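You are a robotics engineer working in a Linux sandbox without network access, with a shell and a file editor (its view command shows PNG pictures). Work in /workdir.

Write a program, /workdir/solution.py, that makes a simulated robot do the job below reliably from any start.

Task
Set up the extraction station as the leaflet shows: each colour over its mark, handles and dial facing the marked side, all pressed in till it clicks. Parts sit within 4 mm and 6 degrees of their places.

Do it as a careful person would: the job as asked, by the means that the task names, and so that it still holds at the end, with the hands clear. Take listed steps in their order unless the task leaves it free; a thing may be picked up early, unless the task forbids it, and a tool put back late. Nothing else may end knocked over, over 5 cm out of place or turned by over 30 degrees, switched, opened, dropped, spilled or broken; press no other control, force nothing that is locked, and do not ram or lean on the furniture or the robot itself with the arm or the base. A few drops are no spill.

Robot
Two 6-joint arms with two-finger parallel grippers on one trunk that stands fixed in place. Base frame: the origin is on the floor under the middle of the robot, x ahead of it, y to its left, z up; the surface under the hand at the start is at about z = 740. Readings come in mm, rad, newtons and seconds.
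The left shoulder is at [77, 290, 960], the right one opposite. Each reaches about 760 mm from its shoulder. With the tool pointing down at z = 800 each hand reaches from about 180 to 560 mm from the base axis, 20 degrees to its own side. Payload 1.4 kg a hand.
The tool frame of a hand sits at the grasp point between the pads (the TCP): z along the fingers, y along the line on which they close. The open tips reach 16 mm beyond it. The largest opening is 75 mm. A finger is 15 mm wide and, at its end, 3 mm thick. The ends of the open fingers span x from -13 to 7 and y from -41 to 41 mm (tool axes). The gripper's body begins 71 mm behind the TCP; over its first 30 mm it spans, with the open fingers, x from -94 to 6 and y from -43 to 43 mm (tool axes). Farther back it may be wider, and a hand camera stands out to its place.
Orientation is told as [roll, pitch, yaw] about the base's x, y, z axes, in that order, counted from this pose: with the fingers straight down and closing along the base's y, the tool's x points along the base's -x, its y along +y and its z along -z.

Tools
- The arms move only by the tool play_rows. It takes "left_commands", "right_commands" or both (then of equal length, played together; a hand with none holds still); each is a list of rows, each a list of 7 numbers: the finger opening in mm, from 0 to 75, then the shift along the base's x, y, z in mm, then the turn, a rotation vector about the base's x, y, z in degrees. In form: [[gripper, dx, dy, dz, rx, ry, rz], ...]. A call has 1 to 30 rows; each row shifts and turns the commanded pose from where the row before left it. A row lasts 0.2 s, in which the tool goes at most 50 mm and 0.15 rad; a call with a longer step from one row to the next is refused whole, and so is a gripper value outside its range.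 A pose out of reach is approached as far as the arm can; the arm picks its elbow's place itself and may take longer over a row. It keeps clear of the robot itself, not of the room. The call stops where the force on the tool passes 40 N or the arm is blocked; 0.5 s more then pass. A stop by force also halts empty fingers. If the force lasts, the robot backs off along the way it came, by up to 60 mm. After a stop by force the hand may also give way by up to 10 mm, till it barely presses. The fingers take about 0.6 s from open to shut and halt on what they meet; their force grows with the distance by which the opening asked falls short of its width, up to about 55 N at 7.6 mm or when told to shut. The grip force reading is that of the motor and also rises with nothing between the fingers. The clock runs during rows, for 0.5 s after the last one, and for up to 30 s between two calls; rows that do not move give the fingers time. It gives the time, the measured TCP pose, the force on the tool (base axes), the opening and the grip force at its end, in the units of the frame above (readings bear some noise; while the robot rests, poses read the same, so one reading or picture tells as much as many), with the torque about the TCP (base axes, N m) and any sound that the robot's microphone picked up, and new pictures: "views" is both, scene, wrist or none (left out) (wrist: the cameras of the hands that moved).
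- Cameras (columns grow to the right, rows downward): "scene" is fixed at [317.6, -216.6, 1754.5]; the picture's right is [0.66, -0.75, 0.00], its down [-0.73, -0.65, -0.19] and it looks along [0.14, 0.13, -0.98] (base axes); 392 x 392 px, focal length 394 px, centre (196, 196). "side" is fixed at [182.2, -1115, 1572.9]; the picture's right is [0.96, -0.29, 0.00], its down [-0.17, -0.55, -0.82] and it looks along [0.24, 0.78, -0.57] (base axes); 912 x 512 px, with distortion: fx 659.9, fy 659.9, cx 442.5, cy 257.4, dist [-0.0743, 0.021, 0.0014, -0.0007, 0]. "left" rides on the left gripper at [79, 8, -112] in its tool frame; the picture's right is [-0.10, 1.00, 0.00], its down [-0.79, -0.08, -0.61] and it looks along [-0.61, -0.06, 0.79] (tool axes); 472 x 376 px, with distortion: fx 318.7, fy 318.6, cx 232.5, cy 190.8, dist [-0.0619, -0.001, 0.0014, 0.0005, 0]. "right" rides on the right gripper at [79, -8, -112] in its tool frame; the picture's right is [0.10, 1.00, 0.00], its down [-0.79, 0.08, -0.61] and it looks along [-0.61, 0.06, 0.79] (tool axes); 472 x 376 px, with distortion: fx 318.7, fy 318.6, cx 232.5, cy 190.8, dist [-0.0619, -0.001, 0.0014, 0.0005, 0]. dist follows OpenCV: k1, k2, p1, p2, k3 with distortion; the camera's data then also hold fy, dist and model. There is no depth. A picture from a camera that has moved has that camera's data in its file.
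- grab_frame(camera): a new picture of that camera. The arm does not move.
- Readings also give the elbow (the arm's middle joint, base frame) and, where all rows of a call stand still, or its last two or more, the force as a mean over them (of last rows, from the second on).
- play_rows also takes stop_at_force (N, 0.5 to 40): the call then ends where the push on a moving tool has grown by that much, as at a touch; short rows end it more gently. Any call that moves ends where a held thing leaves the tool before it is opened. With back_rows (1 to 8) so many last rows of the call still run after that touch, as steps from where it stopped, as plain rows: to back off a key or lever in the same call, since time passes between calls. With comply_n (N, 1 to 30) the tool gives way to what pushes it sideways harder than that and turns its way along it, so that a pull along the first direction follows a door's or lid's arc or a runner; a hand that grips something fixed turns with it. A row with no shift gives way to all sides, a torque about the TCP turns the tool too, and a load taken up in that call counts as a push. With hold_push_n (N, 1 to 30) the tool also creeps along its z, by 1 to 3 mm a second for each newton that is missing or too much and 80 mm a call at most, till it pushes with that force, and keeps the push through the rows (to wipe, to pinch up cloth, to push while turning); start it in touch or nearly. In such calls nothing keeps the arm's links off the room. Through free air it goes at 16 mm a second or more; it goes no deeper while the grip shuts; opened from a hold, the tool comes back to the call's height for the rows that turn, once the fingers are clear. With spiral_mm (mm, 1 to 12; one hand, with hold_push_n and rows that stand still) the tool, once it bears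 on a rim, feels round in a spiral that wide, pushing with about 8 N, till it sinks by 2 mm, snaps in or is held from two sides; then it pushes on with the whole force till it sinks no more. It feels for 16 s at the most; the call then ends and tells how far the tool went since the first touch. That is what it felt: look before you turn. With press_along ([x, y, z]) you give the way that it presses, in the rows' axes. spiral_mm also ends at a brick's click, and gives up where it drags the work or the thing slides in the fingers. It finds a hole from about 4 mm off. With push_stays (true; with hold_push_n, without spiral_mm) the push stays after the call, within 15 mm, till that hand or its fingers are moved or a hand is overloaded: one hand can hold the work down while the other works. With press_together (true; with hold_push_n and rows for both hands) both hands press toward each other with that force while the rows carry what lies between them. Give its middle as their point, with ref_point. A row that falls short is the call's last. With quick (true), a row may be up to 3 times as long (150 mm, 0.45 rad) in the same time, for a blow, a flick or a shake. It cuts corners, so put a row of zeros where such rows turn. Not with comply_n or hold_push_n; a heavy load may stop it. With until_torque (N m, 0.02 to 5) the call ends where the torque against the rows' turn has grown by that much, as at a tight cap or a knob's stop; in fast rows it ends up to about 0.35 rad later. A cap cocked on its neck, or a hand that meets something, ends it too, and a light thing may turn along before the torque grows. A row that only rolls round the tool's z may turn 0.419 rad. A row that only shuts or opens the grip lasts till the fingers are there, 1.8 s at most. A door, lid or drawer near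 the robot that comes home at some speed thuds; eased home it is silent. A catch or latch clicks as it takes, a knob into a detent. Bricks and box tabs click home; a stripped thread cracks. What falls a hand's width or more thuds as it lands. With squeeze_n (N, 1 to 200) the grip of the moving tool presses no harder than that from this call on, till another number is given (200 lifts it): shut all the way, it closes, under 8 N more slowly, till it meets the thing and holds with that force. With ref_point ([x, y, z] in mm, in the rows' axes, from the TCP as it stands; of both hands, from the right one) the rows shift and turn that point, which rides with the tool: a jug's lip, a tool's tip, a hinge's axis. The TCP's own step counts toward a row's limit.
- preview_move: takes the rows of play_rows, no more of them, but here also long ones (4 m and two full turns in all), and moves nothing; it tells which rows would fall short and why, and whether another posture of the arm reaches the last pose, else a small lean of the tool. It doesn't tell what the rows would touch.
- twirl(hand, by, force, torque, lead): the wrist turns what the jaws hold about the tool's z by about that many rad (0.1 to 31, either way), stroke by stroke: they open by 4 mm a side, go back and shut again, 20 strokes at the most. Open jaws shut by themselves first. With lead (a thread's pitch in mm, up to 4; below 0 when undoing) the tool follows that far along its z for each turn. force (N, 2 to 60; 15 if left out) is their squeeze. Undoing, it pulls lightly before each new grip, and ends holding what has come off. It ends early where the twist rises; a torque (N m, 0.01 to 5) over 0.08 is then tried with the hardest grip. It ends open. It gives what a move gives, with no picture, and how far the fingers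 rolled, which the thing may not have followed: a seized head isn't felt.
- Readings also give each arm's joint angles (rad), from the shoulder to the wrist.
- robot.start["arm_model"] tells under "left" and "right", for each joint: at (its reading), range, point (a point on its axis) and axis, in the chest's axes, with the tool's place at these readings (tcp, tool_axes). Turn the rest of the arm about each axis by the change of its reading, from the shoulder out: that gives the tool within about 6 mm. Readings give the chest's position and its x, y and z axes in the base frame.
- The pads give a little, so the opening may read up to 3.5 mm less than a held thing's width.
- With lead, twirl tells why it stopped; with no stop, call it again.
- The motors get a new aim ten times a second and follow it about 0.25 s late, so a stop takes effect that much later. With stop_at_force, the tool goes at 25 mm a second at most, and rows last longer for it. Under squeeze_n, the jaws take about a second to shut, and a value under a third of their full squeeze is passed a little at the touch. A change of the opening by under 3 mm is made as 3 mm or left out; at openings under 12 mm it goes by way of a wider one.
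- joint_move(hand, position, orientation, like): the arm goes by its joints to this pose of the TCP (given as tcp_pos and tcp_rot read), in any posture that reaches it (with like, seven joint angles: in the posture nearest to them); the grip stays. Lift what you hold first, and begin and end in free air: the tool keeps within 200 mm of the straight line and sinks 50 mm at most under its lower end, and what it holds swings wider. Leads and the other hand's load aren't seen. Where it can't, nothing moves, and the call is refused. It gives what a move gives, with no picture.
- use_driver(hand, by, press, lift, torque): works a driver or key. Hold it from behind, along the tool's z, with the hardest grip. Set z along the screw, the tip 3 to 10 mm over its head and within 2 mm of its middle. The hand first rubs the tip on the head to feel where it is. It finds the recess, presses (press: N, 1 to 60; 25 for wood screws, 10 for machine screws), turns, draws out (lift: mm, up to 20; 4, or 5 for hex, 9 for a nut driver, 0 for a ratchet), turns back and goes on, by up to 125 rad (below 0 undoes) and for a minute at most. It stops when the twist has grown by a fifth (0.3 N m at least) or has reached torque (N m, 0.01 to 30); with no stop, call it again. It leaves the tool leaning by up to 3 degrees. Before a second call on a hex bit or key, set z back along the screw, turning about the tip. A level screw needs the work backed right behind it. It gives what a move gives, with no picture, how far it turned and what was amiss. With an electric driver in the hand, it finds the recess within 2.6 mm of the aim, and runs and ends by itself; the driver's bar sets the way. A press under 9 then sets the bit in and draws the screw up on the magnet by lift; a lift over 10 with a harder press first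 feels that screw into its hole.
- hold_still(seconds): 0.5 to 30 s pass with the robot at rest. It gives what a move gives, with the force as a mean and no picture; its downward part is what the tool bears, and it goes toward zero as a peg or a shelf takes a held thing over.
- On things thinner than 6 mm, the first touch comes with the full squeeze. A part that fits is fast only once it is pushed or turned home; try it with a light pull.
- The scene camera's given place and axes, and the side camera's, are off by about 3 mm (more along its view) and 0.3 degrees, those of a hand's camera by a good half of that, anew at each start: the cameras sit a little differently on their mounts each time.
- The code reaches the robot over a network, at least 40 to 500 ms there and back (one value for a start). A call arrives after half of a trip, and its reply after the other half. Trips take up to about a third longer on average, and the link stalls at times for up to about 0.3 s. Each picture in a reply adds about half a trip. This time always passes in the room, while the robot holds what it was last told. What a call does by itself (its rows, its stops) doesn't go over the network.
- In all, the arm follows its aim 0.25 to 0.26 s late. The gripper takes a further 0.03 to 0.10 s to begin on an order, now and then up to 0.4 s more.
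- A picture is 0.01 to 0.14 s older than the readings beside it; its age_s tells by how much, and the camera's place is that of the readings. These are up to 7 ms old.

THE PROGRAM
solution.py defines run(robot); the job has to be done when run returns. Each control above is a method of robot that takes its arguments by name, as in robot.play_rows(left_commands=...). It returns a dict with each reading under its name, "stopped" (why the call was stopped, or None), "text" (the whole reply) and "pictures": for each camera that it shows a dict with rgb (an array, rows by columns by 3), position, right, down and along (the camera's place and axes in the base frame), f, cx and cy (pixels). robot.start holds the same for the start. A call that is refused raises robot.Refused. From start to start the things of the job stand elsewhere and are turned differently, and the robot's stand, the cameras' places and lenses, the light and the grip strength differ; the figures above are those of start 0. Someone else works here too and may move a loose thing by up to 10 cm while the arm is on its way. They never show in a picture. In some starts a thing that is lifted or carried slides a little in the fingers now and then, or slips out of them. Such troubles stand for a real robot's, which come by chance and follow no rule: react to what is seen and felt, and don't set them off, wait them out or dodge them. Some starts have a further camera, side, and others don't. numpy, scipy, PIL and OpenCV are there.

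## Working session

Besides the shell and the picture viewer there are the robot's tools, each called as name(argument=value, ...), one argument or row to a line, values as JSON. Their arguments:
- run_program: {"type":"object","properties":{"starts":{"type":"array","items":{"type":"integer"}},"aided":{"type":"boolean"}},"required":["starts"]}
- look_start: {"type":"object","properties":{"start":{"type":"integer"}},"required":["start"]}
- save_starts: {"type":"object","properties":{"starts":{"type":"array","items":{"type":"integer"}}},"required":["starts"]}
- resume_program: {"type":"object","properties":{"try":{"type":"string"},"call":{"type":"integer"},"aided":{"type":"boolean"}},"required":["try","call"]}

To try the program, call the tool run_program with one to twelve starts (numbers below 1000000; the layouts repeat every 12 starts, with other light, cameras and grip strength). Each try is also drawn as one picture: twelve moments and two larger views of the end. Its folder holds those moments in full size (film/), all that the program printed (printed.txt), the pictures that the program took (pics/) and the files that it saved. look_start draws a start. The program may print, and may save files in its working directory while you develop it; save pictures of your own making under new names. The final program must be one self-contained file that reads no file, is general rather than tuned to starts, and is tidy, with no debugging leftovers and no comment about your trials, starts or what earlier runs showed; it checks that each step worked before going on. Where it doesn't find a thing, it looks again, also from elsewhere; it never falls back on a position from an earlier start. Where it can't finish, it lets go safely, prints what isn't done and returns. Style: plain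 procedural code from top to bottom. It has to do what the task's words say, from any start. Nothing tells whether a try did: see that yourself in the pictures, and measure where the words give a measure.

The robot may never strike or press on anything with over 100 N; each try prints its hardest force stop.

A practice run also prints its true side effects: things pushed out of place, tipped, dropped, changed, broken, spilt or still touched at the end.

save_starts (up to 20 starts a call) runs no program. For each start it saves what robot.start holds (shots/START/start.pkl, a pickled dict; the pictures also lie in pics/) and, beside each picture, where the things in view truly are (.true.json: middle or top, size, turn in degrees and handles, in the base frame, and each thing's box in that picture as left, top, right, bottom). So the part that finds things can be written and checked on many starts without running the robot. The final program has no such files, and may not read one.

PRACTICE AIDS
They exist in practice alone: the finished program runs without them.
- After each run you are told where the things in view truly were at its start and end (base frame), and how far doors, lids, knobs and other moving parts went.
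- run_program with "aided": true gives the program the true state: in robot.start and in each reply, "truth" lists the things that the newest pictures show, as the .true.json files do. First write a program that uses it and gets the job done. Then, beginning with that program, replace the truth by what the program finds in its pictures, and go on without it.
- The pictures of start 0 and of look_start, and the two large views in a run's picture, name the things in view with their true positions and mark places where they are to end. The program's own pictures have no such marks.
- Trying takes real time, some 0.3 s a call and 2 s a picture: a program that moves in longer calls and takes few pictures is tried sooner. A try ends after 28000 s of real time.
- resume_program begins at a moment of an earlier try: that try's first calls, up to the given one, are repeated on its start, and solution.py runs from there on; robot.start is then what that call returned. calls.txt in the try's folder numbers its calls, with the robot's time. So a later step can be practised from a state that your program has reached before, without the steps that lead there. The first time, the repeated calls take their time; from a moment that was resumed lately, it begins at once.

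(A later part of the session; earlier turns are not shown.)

View /workdir/v/a.png

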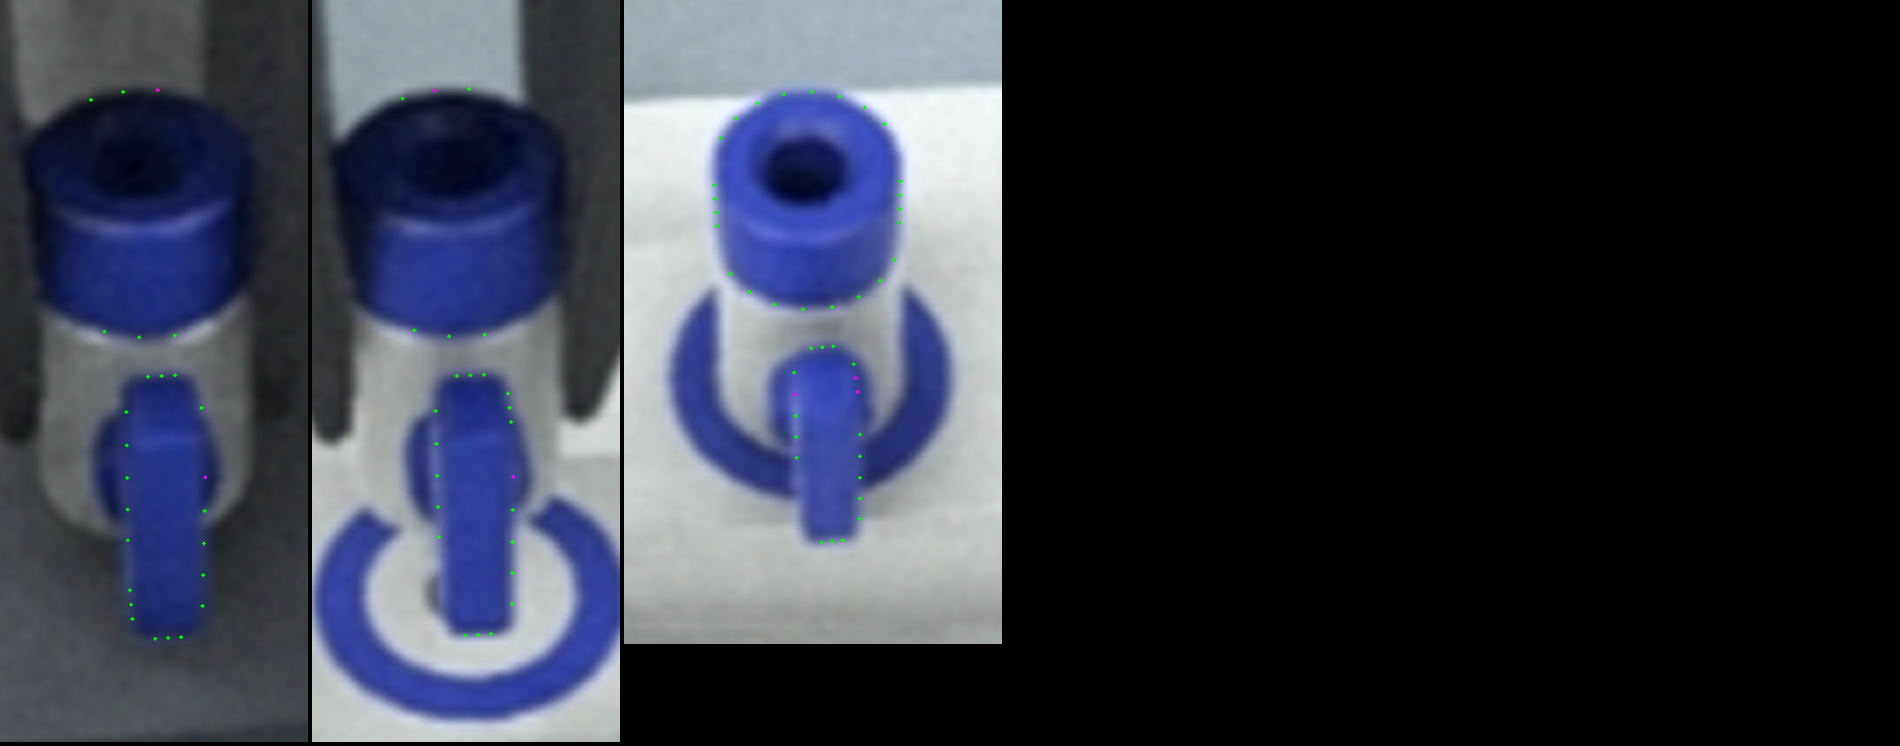

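```bash
cd /workdir && wc -l src/*.py && cat src/c_arm.py
```

```text
  315 src/a_vision.py
  138 src/b_models.py
  196 src/c_arm.py
   44 src/d_debug.py
  565 src/e_steps.py
  105 src/old_e_steps.py
  182 src/old_x_main.py
   50 src/x_lid.py
  182 src/x_main.py
   24 src/x_probe.py
   33 src/x_test1.py
 1834 total


# ---------------------------------------------------------------- the arms
# The joints are springs with friction: each trails its aim by LAG, on the side it came from.
# Every path is therefore aimed that much ahead, and a push is made by aiming past the stop.

JOINTS = [0, 1, 3, 4, 5, 6]
LAG = np.array([6, 13, 12, 9, 7, 10]) * 1e-3  # rad
STIFFNESS = np.array([80, 80, 80, 10, 10, 10]) * 1e3  # N mm per rad
DOWN = np.diag([-1., 1, -1])
SIDE = dict(left=1, right=-1)
S = {}  # the robot, its last reply, and under each hand's name that arm's state


class Trouble(Exception):
    """A step can't be finished."""


def tool(p, pitch, yaw):
    """A hand at p whose fingers lean by pitch toward the heading yaw."""
    return frame(p, Rotation.from_euler('yz', [-pitch, yaw], degrees=True).as_matrix() @ DOWN)


def raised(T, height):
    return frame(Z * height) @ T


def reading(hand):
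    reply = S['reply']
    return frame(reply[hand + '_tcp_pos'], Rotation.from_euler('xyz', reply[hand + '_tcp_rot']).as_matrix() @ DOWN)


def pose(hand):
    """The hand's reading, with the lean taken out that its camera has shown it to have."""
    return twisted(reading(hand), np.r_[0, 0, 0, S[hand]['skew']])


def as_read(hand, T):
    return twisted(T, np.r_[0, 0, 0, -S[hand]['skew']])


def angles(hand):
    return np.array(S['reply'][hand + '_joint angles'])[JOINTS]


def width(hand):
    return S['reply'][hand + '_width']


def chain(hand, q):
    """The tool's pose and Jacobian at these joint angles."""
    model, T, axes, points = S[hand]['model'], S['chest'], [], []
    for j, angle in zip(JOINTS, q):
        axis, point = unit(np.array(model['axis'][j])), np.array(model['point'][j])
        axes.append(T[:3, :3] @ axis)
        points.append(apply(T, point))
        R = turn(axis * (angle - model['at'][j]))
        T = T @ frame(point - R @ point, R)
    T = T @ frame(model['tcp'], Rotation.from_matrix(np.array(model['tool_axes']).T).as_matrix())
    return T, np.hstack([np.cross(axes, T[:3, 3] - np.array(points)), axes]).T


def solve(hand, T, q=None):
    """Joint angles and Jacobian for a pose, and whether the arm gets there with room to spare."""
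    low, high = np.array(S[hand]['model']['range'])[JOINTS].T
    q, scale = angles(hand) if q is None else q, np.array([1, 1, 1, 200, 200, 200])
    for _ in range(40):
        at, J = chain(hand, q)
        e, A = twist(at, as_read(hand, T)) * scale, J * scale[:, None]
        if norm(e) < .02:
            break
        step = np.linalg.solve(A.T @ A + 30 * np.eye(6), A.T @ e)
        q = np.clip(q + step * min(1, .3 / np.abs(step).max()), low, high)
    return q, J, norm(e) < 1 and np.all(q > low + [.05, .05, .5, .05, .05, .05]) and np.all(q < high - .05)


def call(name, **arguments):
    try:
        S['reply'] = getattr(S['robot'], name)(**arguments)
    except S['robot'].Refused as refusal:
        raise Trouble('a move was refused (%s)' % refusal)
    S['snapped'] |= 'heard: snap' in S['reply']['text']
    dbg_call(name, arguments)  #DBG
    return S['reply']


def jump(hand, T):
    """Goes a short way by the joints, which also makes the arm's aim known."""
    T = as_read(hand, T)
    rot = Rotation.from_matrix(T[:3, :3] @ DOWN).as_euler('xyz')
    call('joint_move', hand=hand, position=T[:3, 3].tolist(), orientation=rot.tolist(), like=list(S['reply'][hand + '_joint angles']))
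    S[hand].update(aim=T, lag=np.zeros(6))


def aim_at(hand, T, J, longest=48):
    """The rows that take the aim to where it holds the hand at T, with the force that it is to bring to bear."""
    arm = S[hand]
    wrench = np.r_[arm['force'], np.cross(T[:3, :3] @ arm['lever'], arm['force'])]
    aim = twisted(as_read(hand, T), J @ (arm['lag'] + arm['sag'] + J.T @ wrench / STIFFNESS))
    step, arm['aim'] = twist(arm['aim'], aim), aim
    n = int(max(norm(step[:3]) / longest, norm(step[3:]) / min(.145, longest / 150))) + 1
    return [[float(arm['opening']), *(step[:3] / n).tolist(), *np.degrees(step[3:] / n).tolist()]] * n


def path(hand, legs):
    """The rows that lead straight through the legs, each a pose and a pace in mm per row."""
    arm, rows, start = S[hand], [], pose(hand)
    q = solve(hand, start)[0]
    for goal, pace in legs:
        d = twist(start, goal)
        n = int(max(norm(d[:3]) / pace, norm(d[3:]) / min(.12, pace / 150))) + 1
        for k in range(1, n + 1):
            T, before = twisted(start, d * k / n), q
            q, J, _ = solve(hand, T, q)
            arm['lag'] = np.where(np.abs(q - before) > .003 / n, np.sign(q - before) * LAG, arm['lag'])
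            rows += aim_at(hand, T, J)
        start = goal
    return rows


def bearing(hand, T, force, lever=None, pace=8):
    """The rows after which a hand resting at T bears on a point of its frame with this force."""
    S[hand].update(force=np.array(force, float), lever=S[hand]['lever'] if lever is None else lever)
    return aim_at(hand, T, solve(hand, T)[1], pace)


def play(hand, rows):
    """Plays the rows, and sees to it that they were played out and that the hand still has its load."""
    arm = S[hand]
    for k in range(0, len(rows), 30):
        reply = call('play_rows', **{hand + '_commands': rows[k:k + 30]})
        halt = reply['stopped'] or 'out of reach' in reply['text'] and 'the %s hand fell short' % hand
        if halt or arm['load'] and width(hand) < arm['gripped'] - 4:
            arm.update(aim=reading(hand), lag=np.zeros(6))
            call('hold_still', seconds=.5)
            if arm['load'] and width(hand) < arm['gripped'] - 4:
                halt = 'it slipped out of the %s hand' % hand
                arm.update(load=None, force=0 * Z)
            jump(hand, pose(hand))
            raise Trouble(halt or 'the grip gave way')


def move(hand, *legs):
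    play(hand, path(hand, legs))


def grip(hand, opening):
    S[hand]['opening'] = opening
    play(hand, [[float(opening)] + [0.0] * 6] * 2)
    S[hand]['gripped'] = width(hand)


def run_up(hand, T, way, length=22):
    """Where to start from so that every joint comes to T moving as it would to go on along way."""
    q, J, _ = solve(hand, T)
    rate = np.linalg.solve(J, np.r_[way, 0, 0, 0])
    sign = np.where(np.abs(rate) > 1e-4, np.sign(rate), 1)
    return twisted(T, -J @ (sign * np.maximum(np.abs(rate) * length, .016)))


def settle(hand, T, way=-Z, within=1.5, tries=3):
    """Comes to rest at T, always from the same side, and learns how far off the aim that ends."""
    for _ in range(tries):
        move(hand, (run_up(hand, T, way), 25), (T, 7))
        e = twist(pose(hand), T)
        S[hand]['sag'] = np.clip(S[hand]['sag'] + .5 * np.linalg.solve(solve(hand, T)[1], e), -.015, .015)
        dbg('settle', hand, e[:3], np.degrees(e[3:]), 'sag', S[hand]['sag'] * 1e3)  #DBG
        if norm(e[:3] * [1, 1, .4]) < within:
            break


def snap(hand):
    """A new picture from that hand's camera, without what its fingers hide; H is the hand's pose in it."""
    picture = S['robot'].grab_frame(camera=hand)['pictures'][hand]
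    view = make_view(picture)
    H = twisted(view['T'] @ inv(S[hand]['mount']), np.r_[0, 0, 0, S[hand]['skew']])
    view = covered(dict(view, T=H @ frame(-S[hand]['middle'] * Y) @ S[hand]['mount'], H=H), gripper_bodies(H, width(hand)), 5)
    dbg_view(hand, view, picture)  #DBG
    return view


def levelled(hand, H, T):
    """T stands upright in truth, so its lean as seen from H is the hand's: takes it out of both."""
    R = turn(np.cross(T[:3, 2], Z))
    S[hand]['skew'] = Rotation.from_matrix(R @ turn(S[hand]['skew'])).as_rotvec()
    return frame(H[:3, 3] - R @ H[:3, 3], R) @ T


def wake(robot):
    start = robot.start
    if dbg_resume(robot): return  #DBG
    S.update(robot=robot, reply=start, snapped=False, chest=frame(start['chest position'], np.array(start['chest axes']).T))
    for hand in SIDE:
        S[hand] = dict(model=start['arm_model'][hand], mount=inv(reading(hand)) @ make_view(start['pictures'][hand])['T'],
                       aim=reading(hand), lag=np.zeros(6), sag=np.zeros(6), skew=np.zeros(3),
                       force=np.zeros(3), lever=np.zeros(3), opening=75, middle=0.0, load=None, gripped=0.0)
```

```bash
cd /workdir && sed -n 1,420p src/e_steps.py
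```

```text
# ---------------------------------------------------------------- finding things

# For the rack and the top: the height at which it sits in the tank and how deep it goes in, where
# and from where it is gripped, its width there, its weight, and the room that the fingers take up.
BODIES = dict(rack=dict(seat=6.0, depth=86, point=(0, 0, 70), yaw=90, width=59, weight=2, cover=((-40, -8, 80), (40, 30, 150))),
              top=dict(seat=80.0, depth=12, point=(0, 0, 38), yaw=180, width=26, weight=3, cover=((-24, -20, 30), (10, 20, 110))))
LOOKOUTS = dict(right=[((330, -250, 960), 12, 0), ((450, -330, 940), 15, 0), ((420, -150, 940), 15, 0),
                       ((300, -330, 960), -12, 0), ((300, -130, 960), -12, 0)],
                left=[((340, 120, 960), 8, -10), ((430, 130, 950), 15, -10), ((330, 110, 980), 20, -65),
                      ((320, 200, 960), -10, 0), ((400, 60, 985), 20, -45)])
PARKED = dict(right=tool((300, -380, 960), 0, 0), left=tool((310, 190, 975), 15, -30))
CRUISE = BENCH + 190


def label(thing):
    if isinstance(thing, str):
        return thing
    return thing['kind'] if thing['kind'] == 'gauge' else '%s %s' % (COLOURS[thing['colour']], thing['kind'])


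def model_of(name):
    """The thing's model and spots as far as it has been built up or emptied."""
    if name == 'stand':
        return stand_model(S['parts']), stand_spots(S['parts'])
    pieces = [(part_model(p), seat_of(p)) for p in S['parts'] if p['at'] == name]
    if name == 'tank':
        spots = ring_spots(-42, 16) + [(113, 0, 48, YELLOW, 1), (-98, 0, 32, YELLOW, .5)]
        if 'rack' in S['done']:
            pieces.append((obstacle(rack_model), BODIES['rack']['seat'] * Z))
        if 'top' in S['done']:
            pieces.append((model_of('top')[0], BODIES['top']['seat'] * Z))
        return joined((tank_model, 0 * Z), *pieces), spots
    if S['right']['load'] == name:
        pieces.append((lambda eye: (np.zeros((0, 11)), [BODIES[name]['cover']]), 0 * Z))
    model, z = (rack_model, 42) if name == 'rack' else (top_model, 37)
    return joined((model, 0 * Z), *pieces), ring_spots(0, z)


def spot(view, name, guess=None, wide=True):
    """The thing's pose in this picture, or None."""
    model, spots = model_of(name)

    def candidates():
        if guess is not None:
            yield guess
            yield aligned(view, spots, guess)
            yield from search(view, spots, guess[:3, 3], 50, guess[2, 3], 4)
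        if wide:
            yield from search(view, spots, (480, -100), 400, BENCH if guess is None else guess[2, 3], 10)

    for T0 in candidates():
        T, share, met = fit(view, model, T0)
        if .3 < share < .9:
            T, share, met = fit(view, model, T)
        if share > .6 and met > 70 and T[2, 2] > .975:
            dbg_fit(view, name, T, share, met)  #DBG
            return T
    dbg('  no', name, 'in #%d' % view['id'])  #DBG
    return None


def enter(name, T):
    """Puts a thing on the map, with all that sits in one place with it."""
    levels = dict(tank=0.0, **{body: BODIES[body]['seat'] for body in BODIES if body in S['done']})
    S['map'][name] = T
    if name in levels:
        S['map'].update({other: raised(T, level - levels[name]) for other, level in levels.items()})


def follow(view, part):
    """Keeps track of how the part lies between the fingers, in which it may have slid or swung."""
    tilt = .7 if part['kind'] == 'tube' else 2
    pivot = apply(inv(part['held']), 0 * Z)

    def refit(slide, swing):
        R = turn(np.radians(swing) * X)
        T0 = view['H'] @ part['held'] @ frame(pivot - R @ pivot + slide * Z, R)
        return fit(view, part_model(part), T0, (.5, .5, 3, tilt, tilt / 2, 3), (6, 4, 2, 2), pivot)

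    T, share, met = refit(0, 0)
    if met < .8 * part['met']:
        other = max((refit(slide, swing) for slide in (4, 0, -4, -8, -12) for swing in (-8, 0, 8)), key=lambda f: f[2])
        T, share, met = other if other[2] > 1.15 * met else (T, share, met)
    dbg_fit(view, (part['kind'], part['colour']), T, share, met)  #DBG
    dbg('   follow', six(twist(np.eye(4), inv(view['H'] @ part['held']) @ T)), width('left'), tn(part))  #DBG
    if share > .4:
        part.update(held=inv(view['H']) @ T, met=met)


def look(hand, name):
    """Looks from where the hand is and enters the thing in the map; gives the view if it was seen."""
    view, part = snap(hand), S[hand]['load']
    if isinstance(part, dict):
        follow(view, part)
        view = covered(view, [apply(view['H'] @ part['held'], part_corners(part))])
    T = spot(view, name, S['map'].get(name))
    if T is None:
        return None
    if name == 'tank' and 'top' in S['done']:
        port, share, met = fit(view, port_model, T, (2, 2, .3, .1, .1, .1), (4, 3, 2, 2))
        dbg_fit(view, 'port', port, share, met)  #DBG
        T = port if share > .6 else T
    enter(name, levelled(hand, view['H'], T))
    return dict(view, found=T)


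def locate(hand, name):
    """Finds the thing from where the hand is, else from one lookout after the other."""
    view = look(hand, name)
    for p, pitch, yaw in LOOKOUTS[hand]:
        if view is None:
            travel(hand, tool(p, pitch, yaw), 960)
            view = look(hand, name)
    if view is None:
        raise Trouble('the %s is nowhere to be seen' % name)
    return view


def read_colours(view):
    """Gives the parts in the stand their colours; tells whether the picture left no doubt."""
    hues, sure = spot_maps(view), True
    for kind in ('tube', 'stopcock', 'cartridge'):
        row, seen = [p for p in S['parts'] if p['kind'] == kind], []
        for part in row:
            centre = apply(view['found'], part['place'] + part['band'] * Z)
            front = centre + part['r'] * unit((view['T'][:3, 3] - centre) * [1, 1, 0])
            u, v = project(view, front + np.outer(np.linspace(-2, 3, 6), Z)).T
            seen.append([map_coordinates(hues[colour], [v, u], order=1).mean() for colour in range(3)])
        ranked = sorted((np.array(seen)[range(3), order].sum(), order) for order in permutations(range(3)))
        dbg(kind, ranked[-2:])  #DBG
        sure &= ranked[-1][0] - ranked[-2][0] > .7
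        for part, colour in zip(row, ranked[-1][1]):
            part['colour'] = colour
    return sure


def survey():
    for hand in SIDE:
        jump(hand, tool(*LOOKOUTS[hand][0]))
    for p, pitch, yaw in LOOKOUTS['left']:
        travel('left', tool(p, pitch, yaw))
        S['parts'] = full_stock()
        view = look('left', 'stand')
        if view is not None and read_colours(view):
            break
    else:
        S['parts'] = []
        raise Trouble('the parts in the stand cannot be made out')
    for name in ('rack', 'tank', 'top'):
        locate('right', name)


def watch():
    """Puts the left hand where it sees the whole tank from its marked side, and looks."""
    tank = S['map']['tank']
    yaw = np.clip(heading(tank) % -360 + 85, -85, -40)
    if not S['left']['load']:
        S['left']['opening'] = 75
    travel('left', tool(apply(flat((*tank[:2, 3], BENCH + 235), yaw), -210 * X), 34, yaw), 960)
    return locate('left', 'tank')


# ---------------------------------------------------------------- taking hold and letting go

def before_top(T):
    """T, moved out over the tank's marked side if it is where the cartridges stand in the way."""
    x, y, _ = apply(inv(S['map']['tank']), T[:3, 3])
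    return frame(S['map']['tank'][:3, 1] * (-70 - y)) @ T if abs(x) < 150 and -70 < y < 60 else T


def travel(hand, T, height=0.0, pace=35):
    """Goes to T, up first and down last, no lower on the way than the lower end or this height."""
    here = pose(hand)
    top = max(height, min(here[2, 3], T[2, 3]))
    ends = [raised(end, max(top - end[2, 3], 0)) for end in (here, T)]
    if hand == 'left' and 'top' in S['done'] and norm(twist(here, T)[:2]) > 30:
        ends[1:1] = [before_top(end) for end in ends]
    stops = [here, *ends, T]
    move(hand, *[(b, pace) for a, b in zip(stops, stops[1:]) if norm(twist(a, b) * [1, 1, 1, 99, 99, 99]) > .01])


def grasp_pose(hand, point, yaw, pitches, stops):
    """How to hold the hand, in a thing's frame, to take it at point and bring it to all these poses."""
    for pitch in pitches:
        G = tool(point, pitch, yaw)
        if all(solve(hand, T @ G)[2] for T in stops):
            return G
    return None


def approach(hand, name, choose, opening, clear, back=0, within=12):
    """Brings the open fingers to the grasp that choose gives, looking anew till the thing is where it was thought."""
    height = CRUISE if hand == 'left' else 900
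    for _ in range(6):
        G = choose(S['map'][name])
        if G is None:
            raise Trouble('the %s is out of reach' % name)
        hover = frame(Z * clear + back * unit(G[:3, 0] * [1, 1, 0])) @ G
        S[hand]['opening'] = opening
        travel(hand, S['map'][name] @ hover, height)
        locate(hand, name)
        off = twist(pose(hand), S['map'][name] @ hover)
        dbg('approach', name, 'pitch', np.degrees(np.arccos(-G[2, 2])), 'off', six(off))  #DBG
        if norm(off * [1, 1, .5, 100, 100, 100]) < within:
            goal = S['map'][name] @ G
            over = raised(goal, clear - 12)
            move(hand, (run_up(hand, over, -Z, 12), 25), (over, 8), (goal, 8))
            dbg('  at grasp', twist(pose(hand), goal)[:3])  #DBG
            return G
        height = 0 if norm(off[:3]) < 25 else 900
    raise Trouble('the hand does not get over the %s' % name)


def take_hold(hand, thing, size):
    """Shuts the fingers; if they meet something of the right width, that is the hand's load from now on."""
    opening = S[hand]['opening']
    grip(hand, 0)
    dbg('grip', label(thing), width(hand), tn(thing))  #DBG
    if not size - 4.5 < width(hand) < size + 3:
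        let_go(hand, opening, 55)
        raise Trouble('the fingers missed the %s' % label(thing))
    S[hand]['load'] = thing


def let_go(hand, opening, lift):
    """Takes all force off the hand, opens it and draws it straight up."""
    here = pose(hand)
    S[hand].update(lag=S[hand]['lag'] / 2, load=None)
    play(hand, bearing(hand, here, 0 * Z))
    grip(hand, opening)
    move(hand, (raised(here, min(lift, 25)), 8), (raised(here, lift), 20))


# ---------------------------------------------------------------- tank, rack and top

WORKPLACES = [flat((405, y, BENCH), -158) for y in (-90, -75, -105, -60, -120)]
FOOTPRINTS = dict(tank=((-108, -42), (125, 42)), rack=((-77, -34), (77, 34)), top=((-85, -43), (85, 43)), stand=((-66, -88), (66, 88)))


def room(name, T):
    """The gap between the thing, if it stood at T, and the nearest other thing."""
    low, high = FOOTPRINTS[name]
    points = apply(T, [(x, y, 0) for x in np.linspace(low[0], high[0], 16) for y in np.linspace(low[1], high[1], 5)])
    gaps = []
    for other in set(FOOTPRINTS) - {name, *S['done']}:
        local = apply(inv(S['map'][other]), points)[:, :2]
        gaps.append(norm(local - np.clip(local, *FOOTPRINTS[other]), axis=1).min())
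    return min(gaps)


def tank_is_handy():
    offsets = [twist(S['map']['tank'], place) for place in WORKPLACES]
    return any(norm(off[:2]) < 35 and abs(off[5]) < .2 for off in offsets)


def place_tank():
    """Carries the tank by its end wall to where both hands reach it."""
    for _ in range(4):
        if tank_is_handy():
            watch()
            if tank_is_handy():
                return
        travel('left', PARKED['left'], 960)
        goal = max(WORKPLACES, key=lambda T: min(room('tank', T), 30))

        def lift(T):
            return 30 if min(room('tank', twisted(T, k * twist(T, goal))) for k in np.linspace(0, 1, 12)) > 15 else 105

        approach('right', 'tank', lambda T: grasp_pose('right', (81, 0, 80), 90, range(10, 60, 5), [T, raised(T, max(lift(T), 45))]), 30, 45, 50, 12)
        take_hold('right', 'tank', 6)
        here, tank = pose('right'), S['map']['tank']
        S['right']['held'] = inv(here) @ tank
        end, height = raised(goal, tank[2, 3] - BENCH) @ inv(tank) @ here, lift(tank)
        dbg('tank goal', goal[:2, 3], 'lift', height)  #DBG
        play('right', bearing('right', here, (8 if 'rack' in S['done'] else 6) * Z, apply(S['right']['held'], (8, 0, 40))) + path('right', [
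            (raised(here, 20), 8), (raised(here, height), 15), (raised(end, height), 20)]))
        set_down(end)
        travel('right', PARKED['right'] if 'rack' in S['done'] else tool(*LOOKOUTS['right'][0]), 900)
    raise Trouble('the tank does not come within reach of both hands')


def set_down(end):
    """The right hand stands its load on the bench, which it reaches at the pose end."""
    name = S['right']['load']
    move('right', (raised(end, 20), 10), (end, 5))
    play('right', bearing('right', pose('right'), -2 * Z))
    T = pose('right') @ S['right']['held']
    enter(name, flat(T[:3, 3], heading(T)))
    let_go('right', 30 if name == 'tank' else 75, 60)
    dbg('set down', name, tn(name))  #DBG


def put_down():
    """Frees the right hand: its load goes to a clear place on the bench."""
    name, held = S['right']['load'], S['right']['held']
    level, T = S['map'][name][2, 3], pose('right') @ held
    if name == 'tank':
        places = [flat((*T[:2, 3], level), heading(T))] + [raised(place, level - BENCH) for place in WORKPLACES]
    else:
        level = min(level, BENCH + 5)
        places = [flat((x, y, level), -95) for x, y in ((440, -370), (480, -330), (340, -370), (470, -260))]
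    end = max(places, key=lambda place: min(room(name, place), 30)) @ inv(held)
    travel('right', raised(end, 110), pose('right')[2, 3], 20)
    set_down(end)


def body_grasp(name, T):
    spec = BODIES[name]
    over = raised(S['map']['tank'], spec['seat'] + spec['depth'] + 25)
    return grasp_pose('right', spec['point'], spec['yaw'], range(0, 35, 10) if name == 'rack' else (0, 10), [T, raised(T, 110), over])


def draw_near():
    """Hooks the open fingers behind the top's bar and slides it to where the hand can take it from above."""
    G = approach('right', 'top', lambda T: grasp_pose('right', (0, 22, 36), 90, range(10, 65, 5), [T, raised(T, 40)]), 75, 40, 20)
    goal = flat((485, -335, S['map']['top'][2, 3]), -110)
    S['right'].update(force=np.array([-2, 0, -1.5]), lever=16 * Z)
    move('right', (goal @ G, 10))
    dbg('drawn', tn('top'), six(twist(pose('right'), goal @ G)))  #DBG
    S['right']['force'] = 0 * Z
    move('right', (frame((8, 0, 10)) @ goal @ G, 8), (frame((8, 0, 50)) @ goal @ G, 15), (frame((-60, 0, 110)) @ goal @ G, 25))
    S['map']['top'] = goal
    locate('right', 'top')


def take_body(name):
    """Lifts the rack or the top."""
    spec = BODIES[name]
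    for _ in range(3):
        if name == 'top' and body_grasp(name, frame(15 * X) @ S['map'][name]) is None:
            draw_near()
    G = approach('right', name, lambda T: body_grasp(name, T), min(spec['width'] + 24, 75), 45)
    take_hold('right', name, spec['width'])
    here = pose('right')
    S['right'].update(force=spec['weight'] * Z, lever=apply(inv(G), 20 * Z), held=inv(G))
    move('right', (raised(here, 20), 8), (raised(here, 110 if here[2, 3] < CRUISE - 90 else 50), 20))


def seen_in_tank(name, height):
    """The body's pose in the tank's frame, as the left hand sees the two together."""
    view = look('left', 'tank') or watch()
    if not tank_is_handy():
        raise Trouble('the tank has been moved')
    T = spot(view, name, view['found'] @ frame(height * Z), False)
    if T is None:
        raise Trouble('the %s cannot be made out at the tank' % name)
    dbg('rel', (inv(view['found']) @ T)[:3, 3], rpy(inv(view['found']) @ T), tn(name), tn('tank'))  #DBG
    return inv(view['found']) @ T


def is_seated(name, seen):
    """The camera looks down across the tank, so an error of distance shows as lower and farther back."""
    off = twist(frame(BODIES[name]['seat'] * Z), seen)
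    return abs(off[2] + .6 * off[1]) < 4 and norm(off[:2]) < 6 and norm(off[3:]) < .06


def wiggle(hand, T, radius):
    """Circles about T, so that what rests on a rim finds its way in."""
    move(hand, *[(frame(radius * min(k / 8, 1) * turn(k * np.pi / 4 * Z) @ X) @ T, 7) for k in range(1, 17)], (T, 7))


def lower_body(name):
    """The right hand lowers the rack or the top into the tank, guided by the left hand's camera."""
    spec, arm = BODIES[name], S['right']
    tank, gap = S['map']['tank'], spec['depth'] + 18
    over = raised(tank, spec['seat'] + gap + 15) @ inv(arm['held'])
    travel('right', over, over[2, 3], 25)
    for shift in (1.2, 3, -.8, 4.5, 1.2, -2.5):
        seat = frame((0, shift, spec['seat']))
        for _ in range(4):
            view = snap('right')
            T, share, met = fit(view, model_of(name)[0], view['H'] @ arm['held'], (6, 6, 6, 5, 5, 5), pivot=spec['point'])
            dbg_fit(view, name, T, share, met)  #DBG
            if share > .6:
                dbg('held', six(twist(arm['held'], inv(view['H']) @ T)))  #DBG
                arm['held'] = inv(view['H']) @ T
            settle('right', raised(tank @ seat @ inv(arm['held']), gap), tries=2)
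            seen = seen_in_tank(name, spec['seat'] + gap)
            tank = levelled('right', pose('right'), pose('right') @ arm['held'] @ inv(seen))
            gap = spec['depth'] + 8
            if norm(twist(raised(seat, gap), seen) * [1, 1, .2, 60, 60, 80]) < 2.5:
                break
        end = tank @ seat @ inv(arm['held'])
        hover, entry = raised(end, gap), raised(end, max(spec['depth'] - 16, 0))
        move('right', (run_up('right', hover, -Z), 25), (hover, 7), (entry, 6))
        dbg('entry', six(twist(entry, pose('right'))), tn(name))  #DBG
        if name == 'top' or pose('right')[2, 3] > entry[2, 3] + 6:
            arm['force'] = -Z
            wiggle('right', entry, 6)
        if pose('right')[2, 3] < entry[2, 3] + 8:
            move('right', (end, 7))
            play('right', bearing('right', pose('right'), -5 * Z))
            dbg('down', six(twist(end, pose('right'))))  #DBG
            if is_seated(name, seen_in_tank(name, spec['seat'] + pose('right')[2, 3] - end[2, 3])):
                return
        arm['force'] = spec['weight'] * Z
        move('right', (raised(pose('right'), hover[2, 3] + 5 - pose('right')[2, 3]), 8))
    raise Trouble('the %s does not go into the tank' % name)


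def fit_body(name):
    place_tank()
    take_body(name)
    lower_body(name)
    S['map'][name] = pose('right') @ S['right']['held']
    let_go('right', min(BODIES[name]['width'] + 24, 75), 80)
    travel('right', PARKED['right'])
    if not is_seated(name, seen_in_tank(name, BODIES[name]['seat'])):
        raise Trouble('the %s sits askew' % name)
    S['done'].append(name)
    enter('tank', S['map']['tank'])


# ---------------------------------------------------------------- tubes, stopcocks, cartridges and gauge

def place_in(part, host):
    return frame(part['place'] if host == 'stand' else seat_of(part))
```

```bash
cd /workdir && sed -n 420,570p src/e_steps.py; cat src/d_debug.py; cat build.py
```

```text
def seated_hand(part, host):
    return S['map'][host] @ place_in(part, host) @ inv(part['held'])


def part_grasp(part, stand):
    home, seat = stand @ frame(part['place']), S['map'][part['host']] @ frame(seat_of(part))
    stops = [home, raised(home, 100 - part['foot']), seat, raised(seat, max(CRUISE - part['grip'] - seat[2, 3], 45))]
    G = grasp_pose('left', part['grip'] * Z, 90, range(15, 50, 5), stops)
    return None if G is None else frame(part['place']) @ G


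def take_part(part):
    """Draws the part out of the stand and notes how it lies in the hand."""
    G = approach('left', 'stand', lambda T: part_grasp(part, T), 2 * part['r'] + 22, 45, 0, 6)
    take_hold('left', part, 2 * part['r'])
    view = snap('left')
    stand = spot(view, 'stand', S['map']['stand'], False)
    T0 = (view['H'] @ inv(G) if stand is None else stand) @ frame(part['place'])
    T, share, met = fit(view, part_model(part), T0, (1, .5, .7, .7, 3, 5), (5, 3, 2, 2), 8 * Z)
    dbg_fit(view, (part['kind'], part['colour']), T, share, met)  #DBG
    part.update(held=inv(view['H']) @ (T if share > .5 else T0), met=met, at='hand')
    middle = apply(part['held'], part['grip'] * Z)[1]
    dbg('  held', six(twist(frame(-part['place']) @ G, inv(part['held']))), 'middle', middle, S['left']['middle'])  #DBG
    S['left']['middle'] += .7 * middle
    part['held'] = frame(-.7 * middle * Y) @ part['held']
    here = pose('left')
    move('left', (raised(here, 30 - part['foot']), 6), (raised(here, 100 - part['foot']), 20))


def press(part, goal, clicks):
    """Pushes harder step by step; tells whether the part has gone home."""
    for force in (5, 10, 13, 16, 19, 22, 26) if clicks else (3, 6):
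        short = pose('left')[2, 3] - goal[2, 3]
        if S['snapped'] or short < -7 or force > 16 and short > 3:
            break
        play('left', bearing('left', raised(goal, min(short, 3)), -force * Z, apply(part['held'], part['grip'] * Z)))
        dbg('  push', force, six(twist(goal, pose('left'))), tn(part), tn('tank') if part['kind'] == 'gauge' else '', S['reply']['left_ft_force'])  #DBG
    return S['snapped'] if clicks else abs(pose('left')[2, 3] - goal[2, 3]) < 4


def insert(part, host):
    """Sets the part that the left hand holds into its place at the station, or back into the stand."""
    gap = (26 - part['foot'] if host == 'stand' else part['depth']) + 7
    over = seated_hand(part, host)
    over = raised(over, max(CRUISE - over[2, 3], 15))
    travel('left', before_top(over), CRUISE, 30)
    locate('left', host)
    if host == 'rack' and not tank_is_handy():
        raise Trouble('the tank has been moved')
    travel('left', raised(seated_hand(part, host), gap + (22 if part['kind'] == 'gauge' else 8)), pose('left')[2, 3], 20)
    for shift in (0, 1.5, -1.5, 3, -3):
        for _ in range(4):
            locate('left', host)
            hover = raised(seated_hand(part, host), gap)
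            off = twist(pose('left'), hover)
            dbg('  hover off', six(off))  #DBG
            if norm(off[:2]) > 20:
                raise Trouble('the %s has been moved' % host)
            if norm(off * [1, 1, .4, 50, 50, 30]) < 2:
                break
            settle('left', hover, tries=1)
        goal = frame(shift * S['map'][host][:3, 1]) @ seated_hand(part, host)
        hover, S['snapped'] = raised(goal, gap), False
        move('left', (run_up('left', hover, -Z), 25), (hover, 7), (raised(hover, -13), 5), (goal, 6))
        dbg('  down', six(twist(goal, pose('left'))), tn(part))  #DBG
        if press(part, goal, host in ('top', 'tank')):
            part['at'] = host
            let_go('left', part['leave'], 45)
            return
        play('left', bearing('left', pose('left'), 0 * Z))
        move('left', (raised(hover, 5), 6))
    raise Trouble('the %s does not go home' % label(part))


def sits(view, part, host):
    """Whether a view in which the host was found shows the part in its place there."""
    T0 = view['found'] @ place_in(part, host)
    T, share, met = fit(view, part_model(part), T0, (1, 1, 4, 1, 1, 8), (6, 4, 2, 2))
    off = twist(T0, T)
    dbg_fit(view, (part['kind'], part['colour']), T, share, met)  #DBG
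    dbg('  sits', label(part), six(off), share, tn(part), tn(host))  #DBG
    return share > .35 and norm(off[:3]) < 4 and norm(off[3:]) < np.radians(6)


def fit_part(part):
    if part['host'] == 'rack' and not tank_is_handy():
        place_tank()
    if part['at'] == 'hand' and not S['left']['load']:
        raise Trouble('it is lost')
    if part['at'] == 'stand':
        take_part(part)
    if part['at'] == 'hand':
        insert(part, part['host'])
    if not sits(locate('left', part['host']), part, part['host']):
        dbg('  NOT SEEN SITTING')  #DBG


# ---------------------------------------------------------------- the job

def back_off():
    """Draws the hands straight up and puts back what they hold."""
    for hand in SIDE:
        here = pose(hand)
        if S[hand]['load'] != 'tank' and here[2, 3] < CRUISE + 25:
            S[hand]['force'] = np.maximum(S[hand]['force'], 0) * Z
            move(hand, (raised(here, max(CRUISE - here[2, 3], 30)), 10))
    if S['right']['load']:
        put_down()
    travel('right', PARKED['right'], 900)
    if S['left']['load']:
        insert(S['left']['load'], 'stand')


def carry_out(step, *arguments):
    """Tries a step up to four times; tells whether it worked."""
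    for _ in range(4):
        try:
            step(*arguments)
            return True
        except Trouble as trouble:
            print('Trouble%s: %s.' % (''.join(' with the ' + label(thing) for thing in arguments), trouble))
        try:
            back_off()
        except Trouble as trouble:
            print('Trouble in backing off: %s.' % trouble)
    return False


def run(robot):
    wake(robot)
    if 'mark' not in S or not S['parts']: S.update(map={}, parts=[], done=[])  #DBG
    S.update(map={}, parts=[], done=[])  #FINAL
    if not S['parts'] and not carry_out(survey):
        return
    steps = []
    for kind in ('rack', 'tube', 'top', 'stopcock', 'cartridge', 'gauge'):
        steps += [kind] if kind in BODIES else sorted((p for p in S['parts'] if p['kind'] == kind), key=lambda p: -p['colour'])
    while steps and (dbg_skip(steps[0]) or carry_out(fit_body if isinstance(steps[0], str) else fit_part, steps[0])):
        dbg_mark(label(steps[0]).replace(' ', '_'))  #DBG
        steps.pop(0)
    print('left to do', [label(s) for s in steps])
    view = watch()
    for part in S['parts']:
        sits(dict(view, found=view['found'] @ inv(S['map']['tank']) @ S['map'][part['host']]), part, part['host'])


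import pickle, re, os
np.set_printoptions(precision=1, suppress=True, linewidth=220)
LOG = []
def dbg(*a):
    print('[%d %.0fs]' % (len(LOG), S['reply']['time_s']), *[('%.2f' % x if isinstance(x, (float, np.floating)) else x) for x in a], flush=True)
def dbg_call(name, arguments):
    r = S['reply']
    LOG.append(dict(name=name, args=arguments, reply={k: v for k, v in r.items() if k != 'pictures'},
                    state={h: {k: v for k, v in S[h].items() if k in ('aim', 'lag', 'sag', 'skew')} for h in SIDE}))
    extra = [l for l in r['text'].split('\n') if l.strip() and not re.match(r'(left_|right_|time_s|chest |\w+ joints allow)', l)]
    if r['stopped'] or extra: dbg('   !', r['stopped'], extra)
VIEWS = []
def dbg_view(hand, view, picture):
    view['id'] = len(VIEWS)
    ok, jpg = cv2.imencode('.png', picture['rgb'])
    VIEWS.append(dict(hand=hand, picture=dict(picture, rgb=jpg), H=view['H'], T=view['T'], width=width(hand), call=len(LOG), truth=S['reply'].get('truth')))
def dbg_save():
    pickle.dump((LOG, VIEWS), open('log.pkl', 'wb'))
def truth(name):
    return [(t['centre'], t['yaw'], t['tilt']) for t in S['reply'].get('truth', []) if name in t['name']]
STATE = None
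def dbg_resume(robot):
    if STATE is None: return False
    import base64
    S.update(pickle.loads(base64.b64decode(STATE)))
    S.update(robot=robot)
    for p in S['parts']: p.update(PARTS[p['kind']])
    for h in SIDE:
        if isinstance(S[h]['load'], dict): S[h]['load'] = [p for p in S['parts'] if p['at'] == 'hand'][0]
    return True
def dbg_mark(tag):
    pickle.dump(dict({k: v for k, v in S.items() if k not in ('robot',)}, parts=[dict(p, model=None) for p in S['parts']], reply={k: v for k, v in S['reply'].items() if k != 'pictures'}, mark=tag), open('state_%s.pkl' % tag, 'wb'))
    dbg('=====', tag, 'calls so far', len(LOG) + len(VIEWS))
def dbg_fit(view, name, T, share, met):
    VIEWS[view['id']].setdefault('fits', []).append((name, T, share, met, [dict(p, model=None) for p in S['parts']], list(S['done'])))
    dbg('  see #%d' % view['id'], name, T[:3, 3], 'rpy', Rotation.from_matrix(T[:3, :3]).as_euler('xyz', degrees=True), share, int(met))
def tn(part):
    if isinstance(part, str): return truth(dict(rack='rack', top='tank top', tank='vacuum tank', stand='stand')[part])
    return truth('gauge' if part['kind'] == 'gauge' else COLOURS[part['colour']] + dict(tube=' fraction', stopcock=' stop', cartridge=' sorb')[part['kind']])
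def rpy(T): return Rotation.from_matrix(T[:3, :3]).as_euler('xyz', degrees=True)
def six(d): return np.r_[d[:3], np.degrees(d[3:])]
def dbg_skip(step): return step in S['done'] if isinstance(step, str) else step['at'] == step['host']
import sys,re
# build.py main_file [final]
final=len(sys.argv)>2 and sys.argv[2]=='final'
fs=['src/a_vision.py','src/b_models.py','src/c_arm.py']+([] if final else ['src/d_debug.py'])+['src/'+f for f in sys.argv[1].split(',')]
t=''.join(open(f).read() for f in fs)
if not final: t=''.join(l for l in t.splitlines(True) if not l.rstrip().endswith('#FINAL'))
t=t.replace('  #FINAL','')
if final: t=''.join(l for l in t.splitlines(True) if not l.rstrip().endswith('#DBG'))
else: t+='''

_run = run
def run(robot):
    try: _run(robot)
    finally: dbg_save()
'''
if len(sys.argv)>2 and not final:
    import base64
    t=t.replace('STATE = None','STATE = %r'%base64.b64encode(open(sys.argv[2],'rb').read()))
open('solution.py','w').write(t);compile(t,'solution.py','exec');print(len(t.splitlines()),'lines')
```

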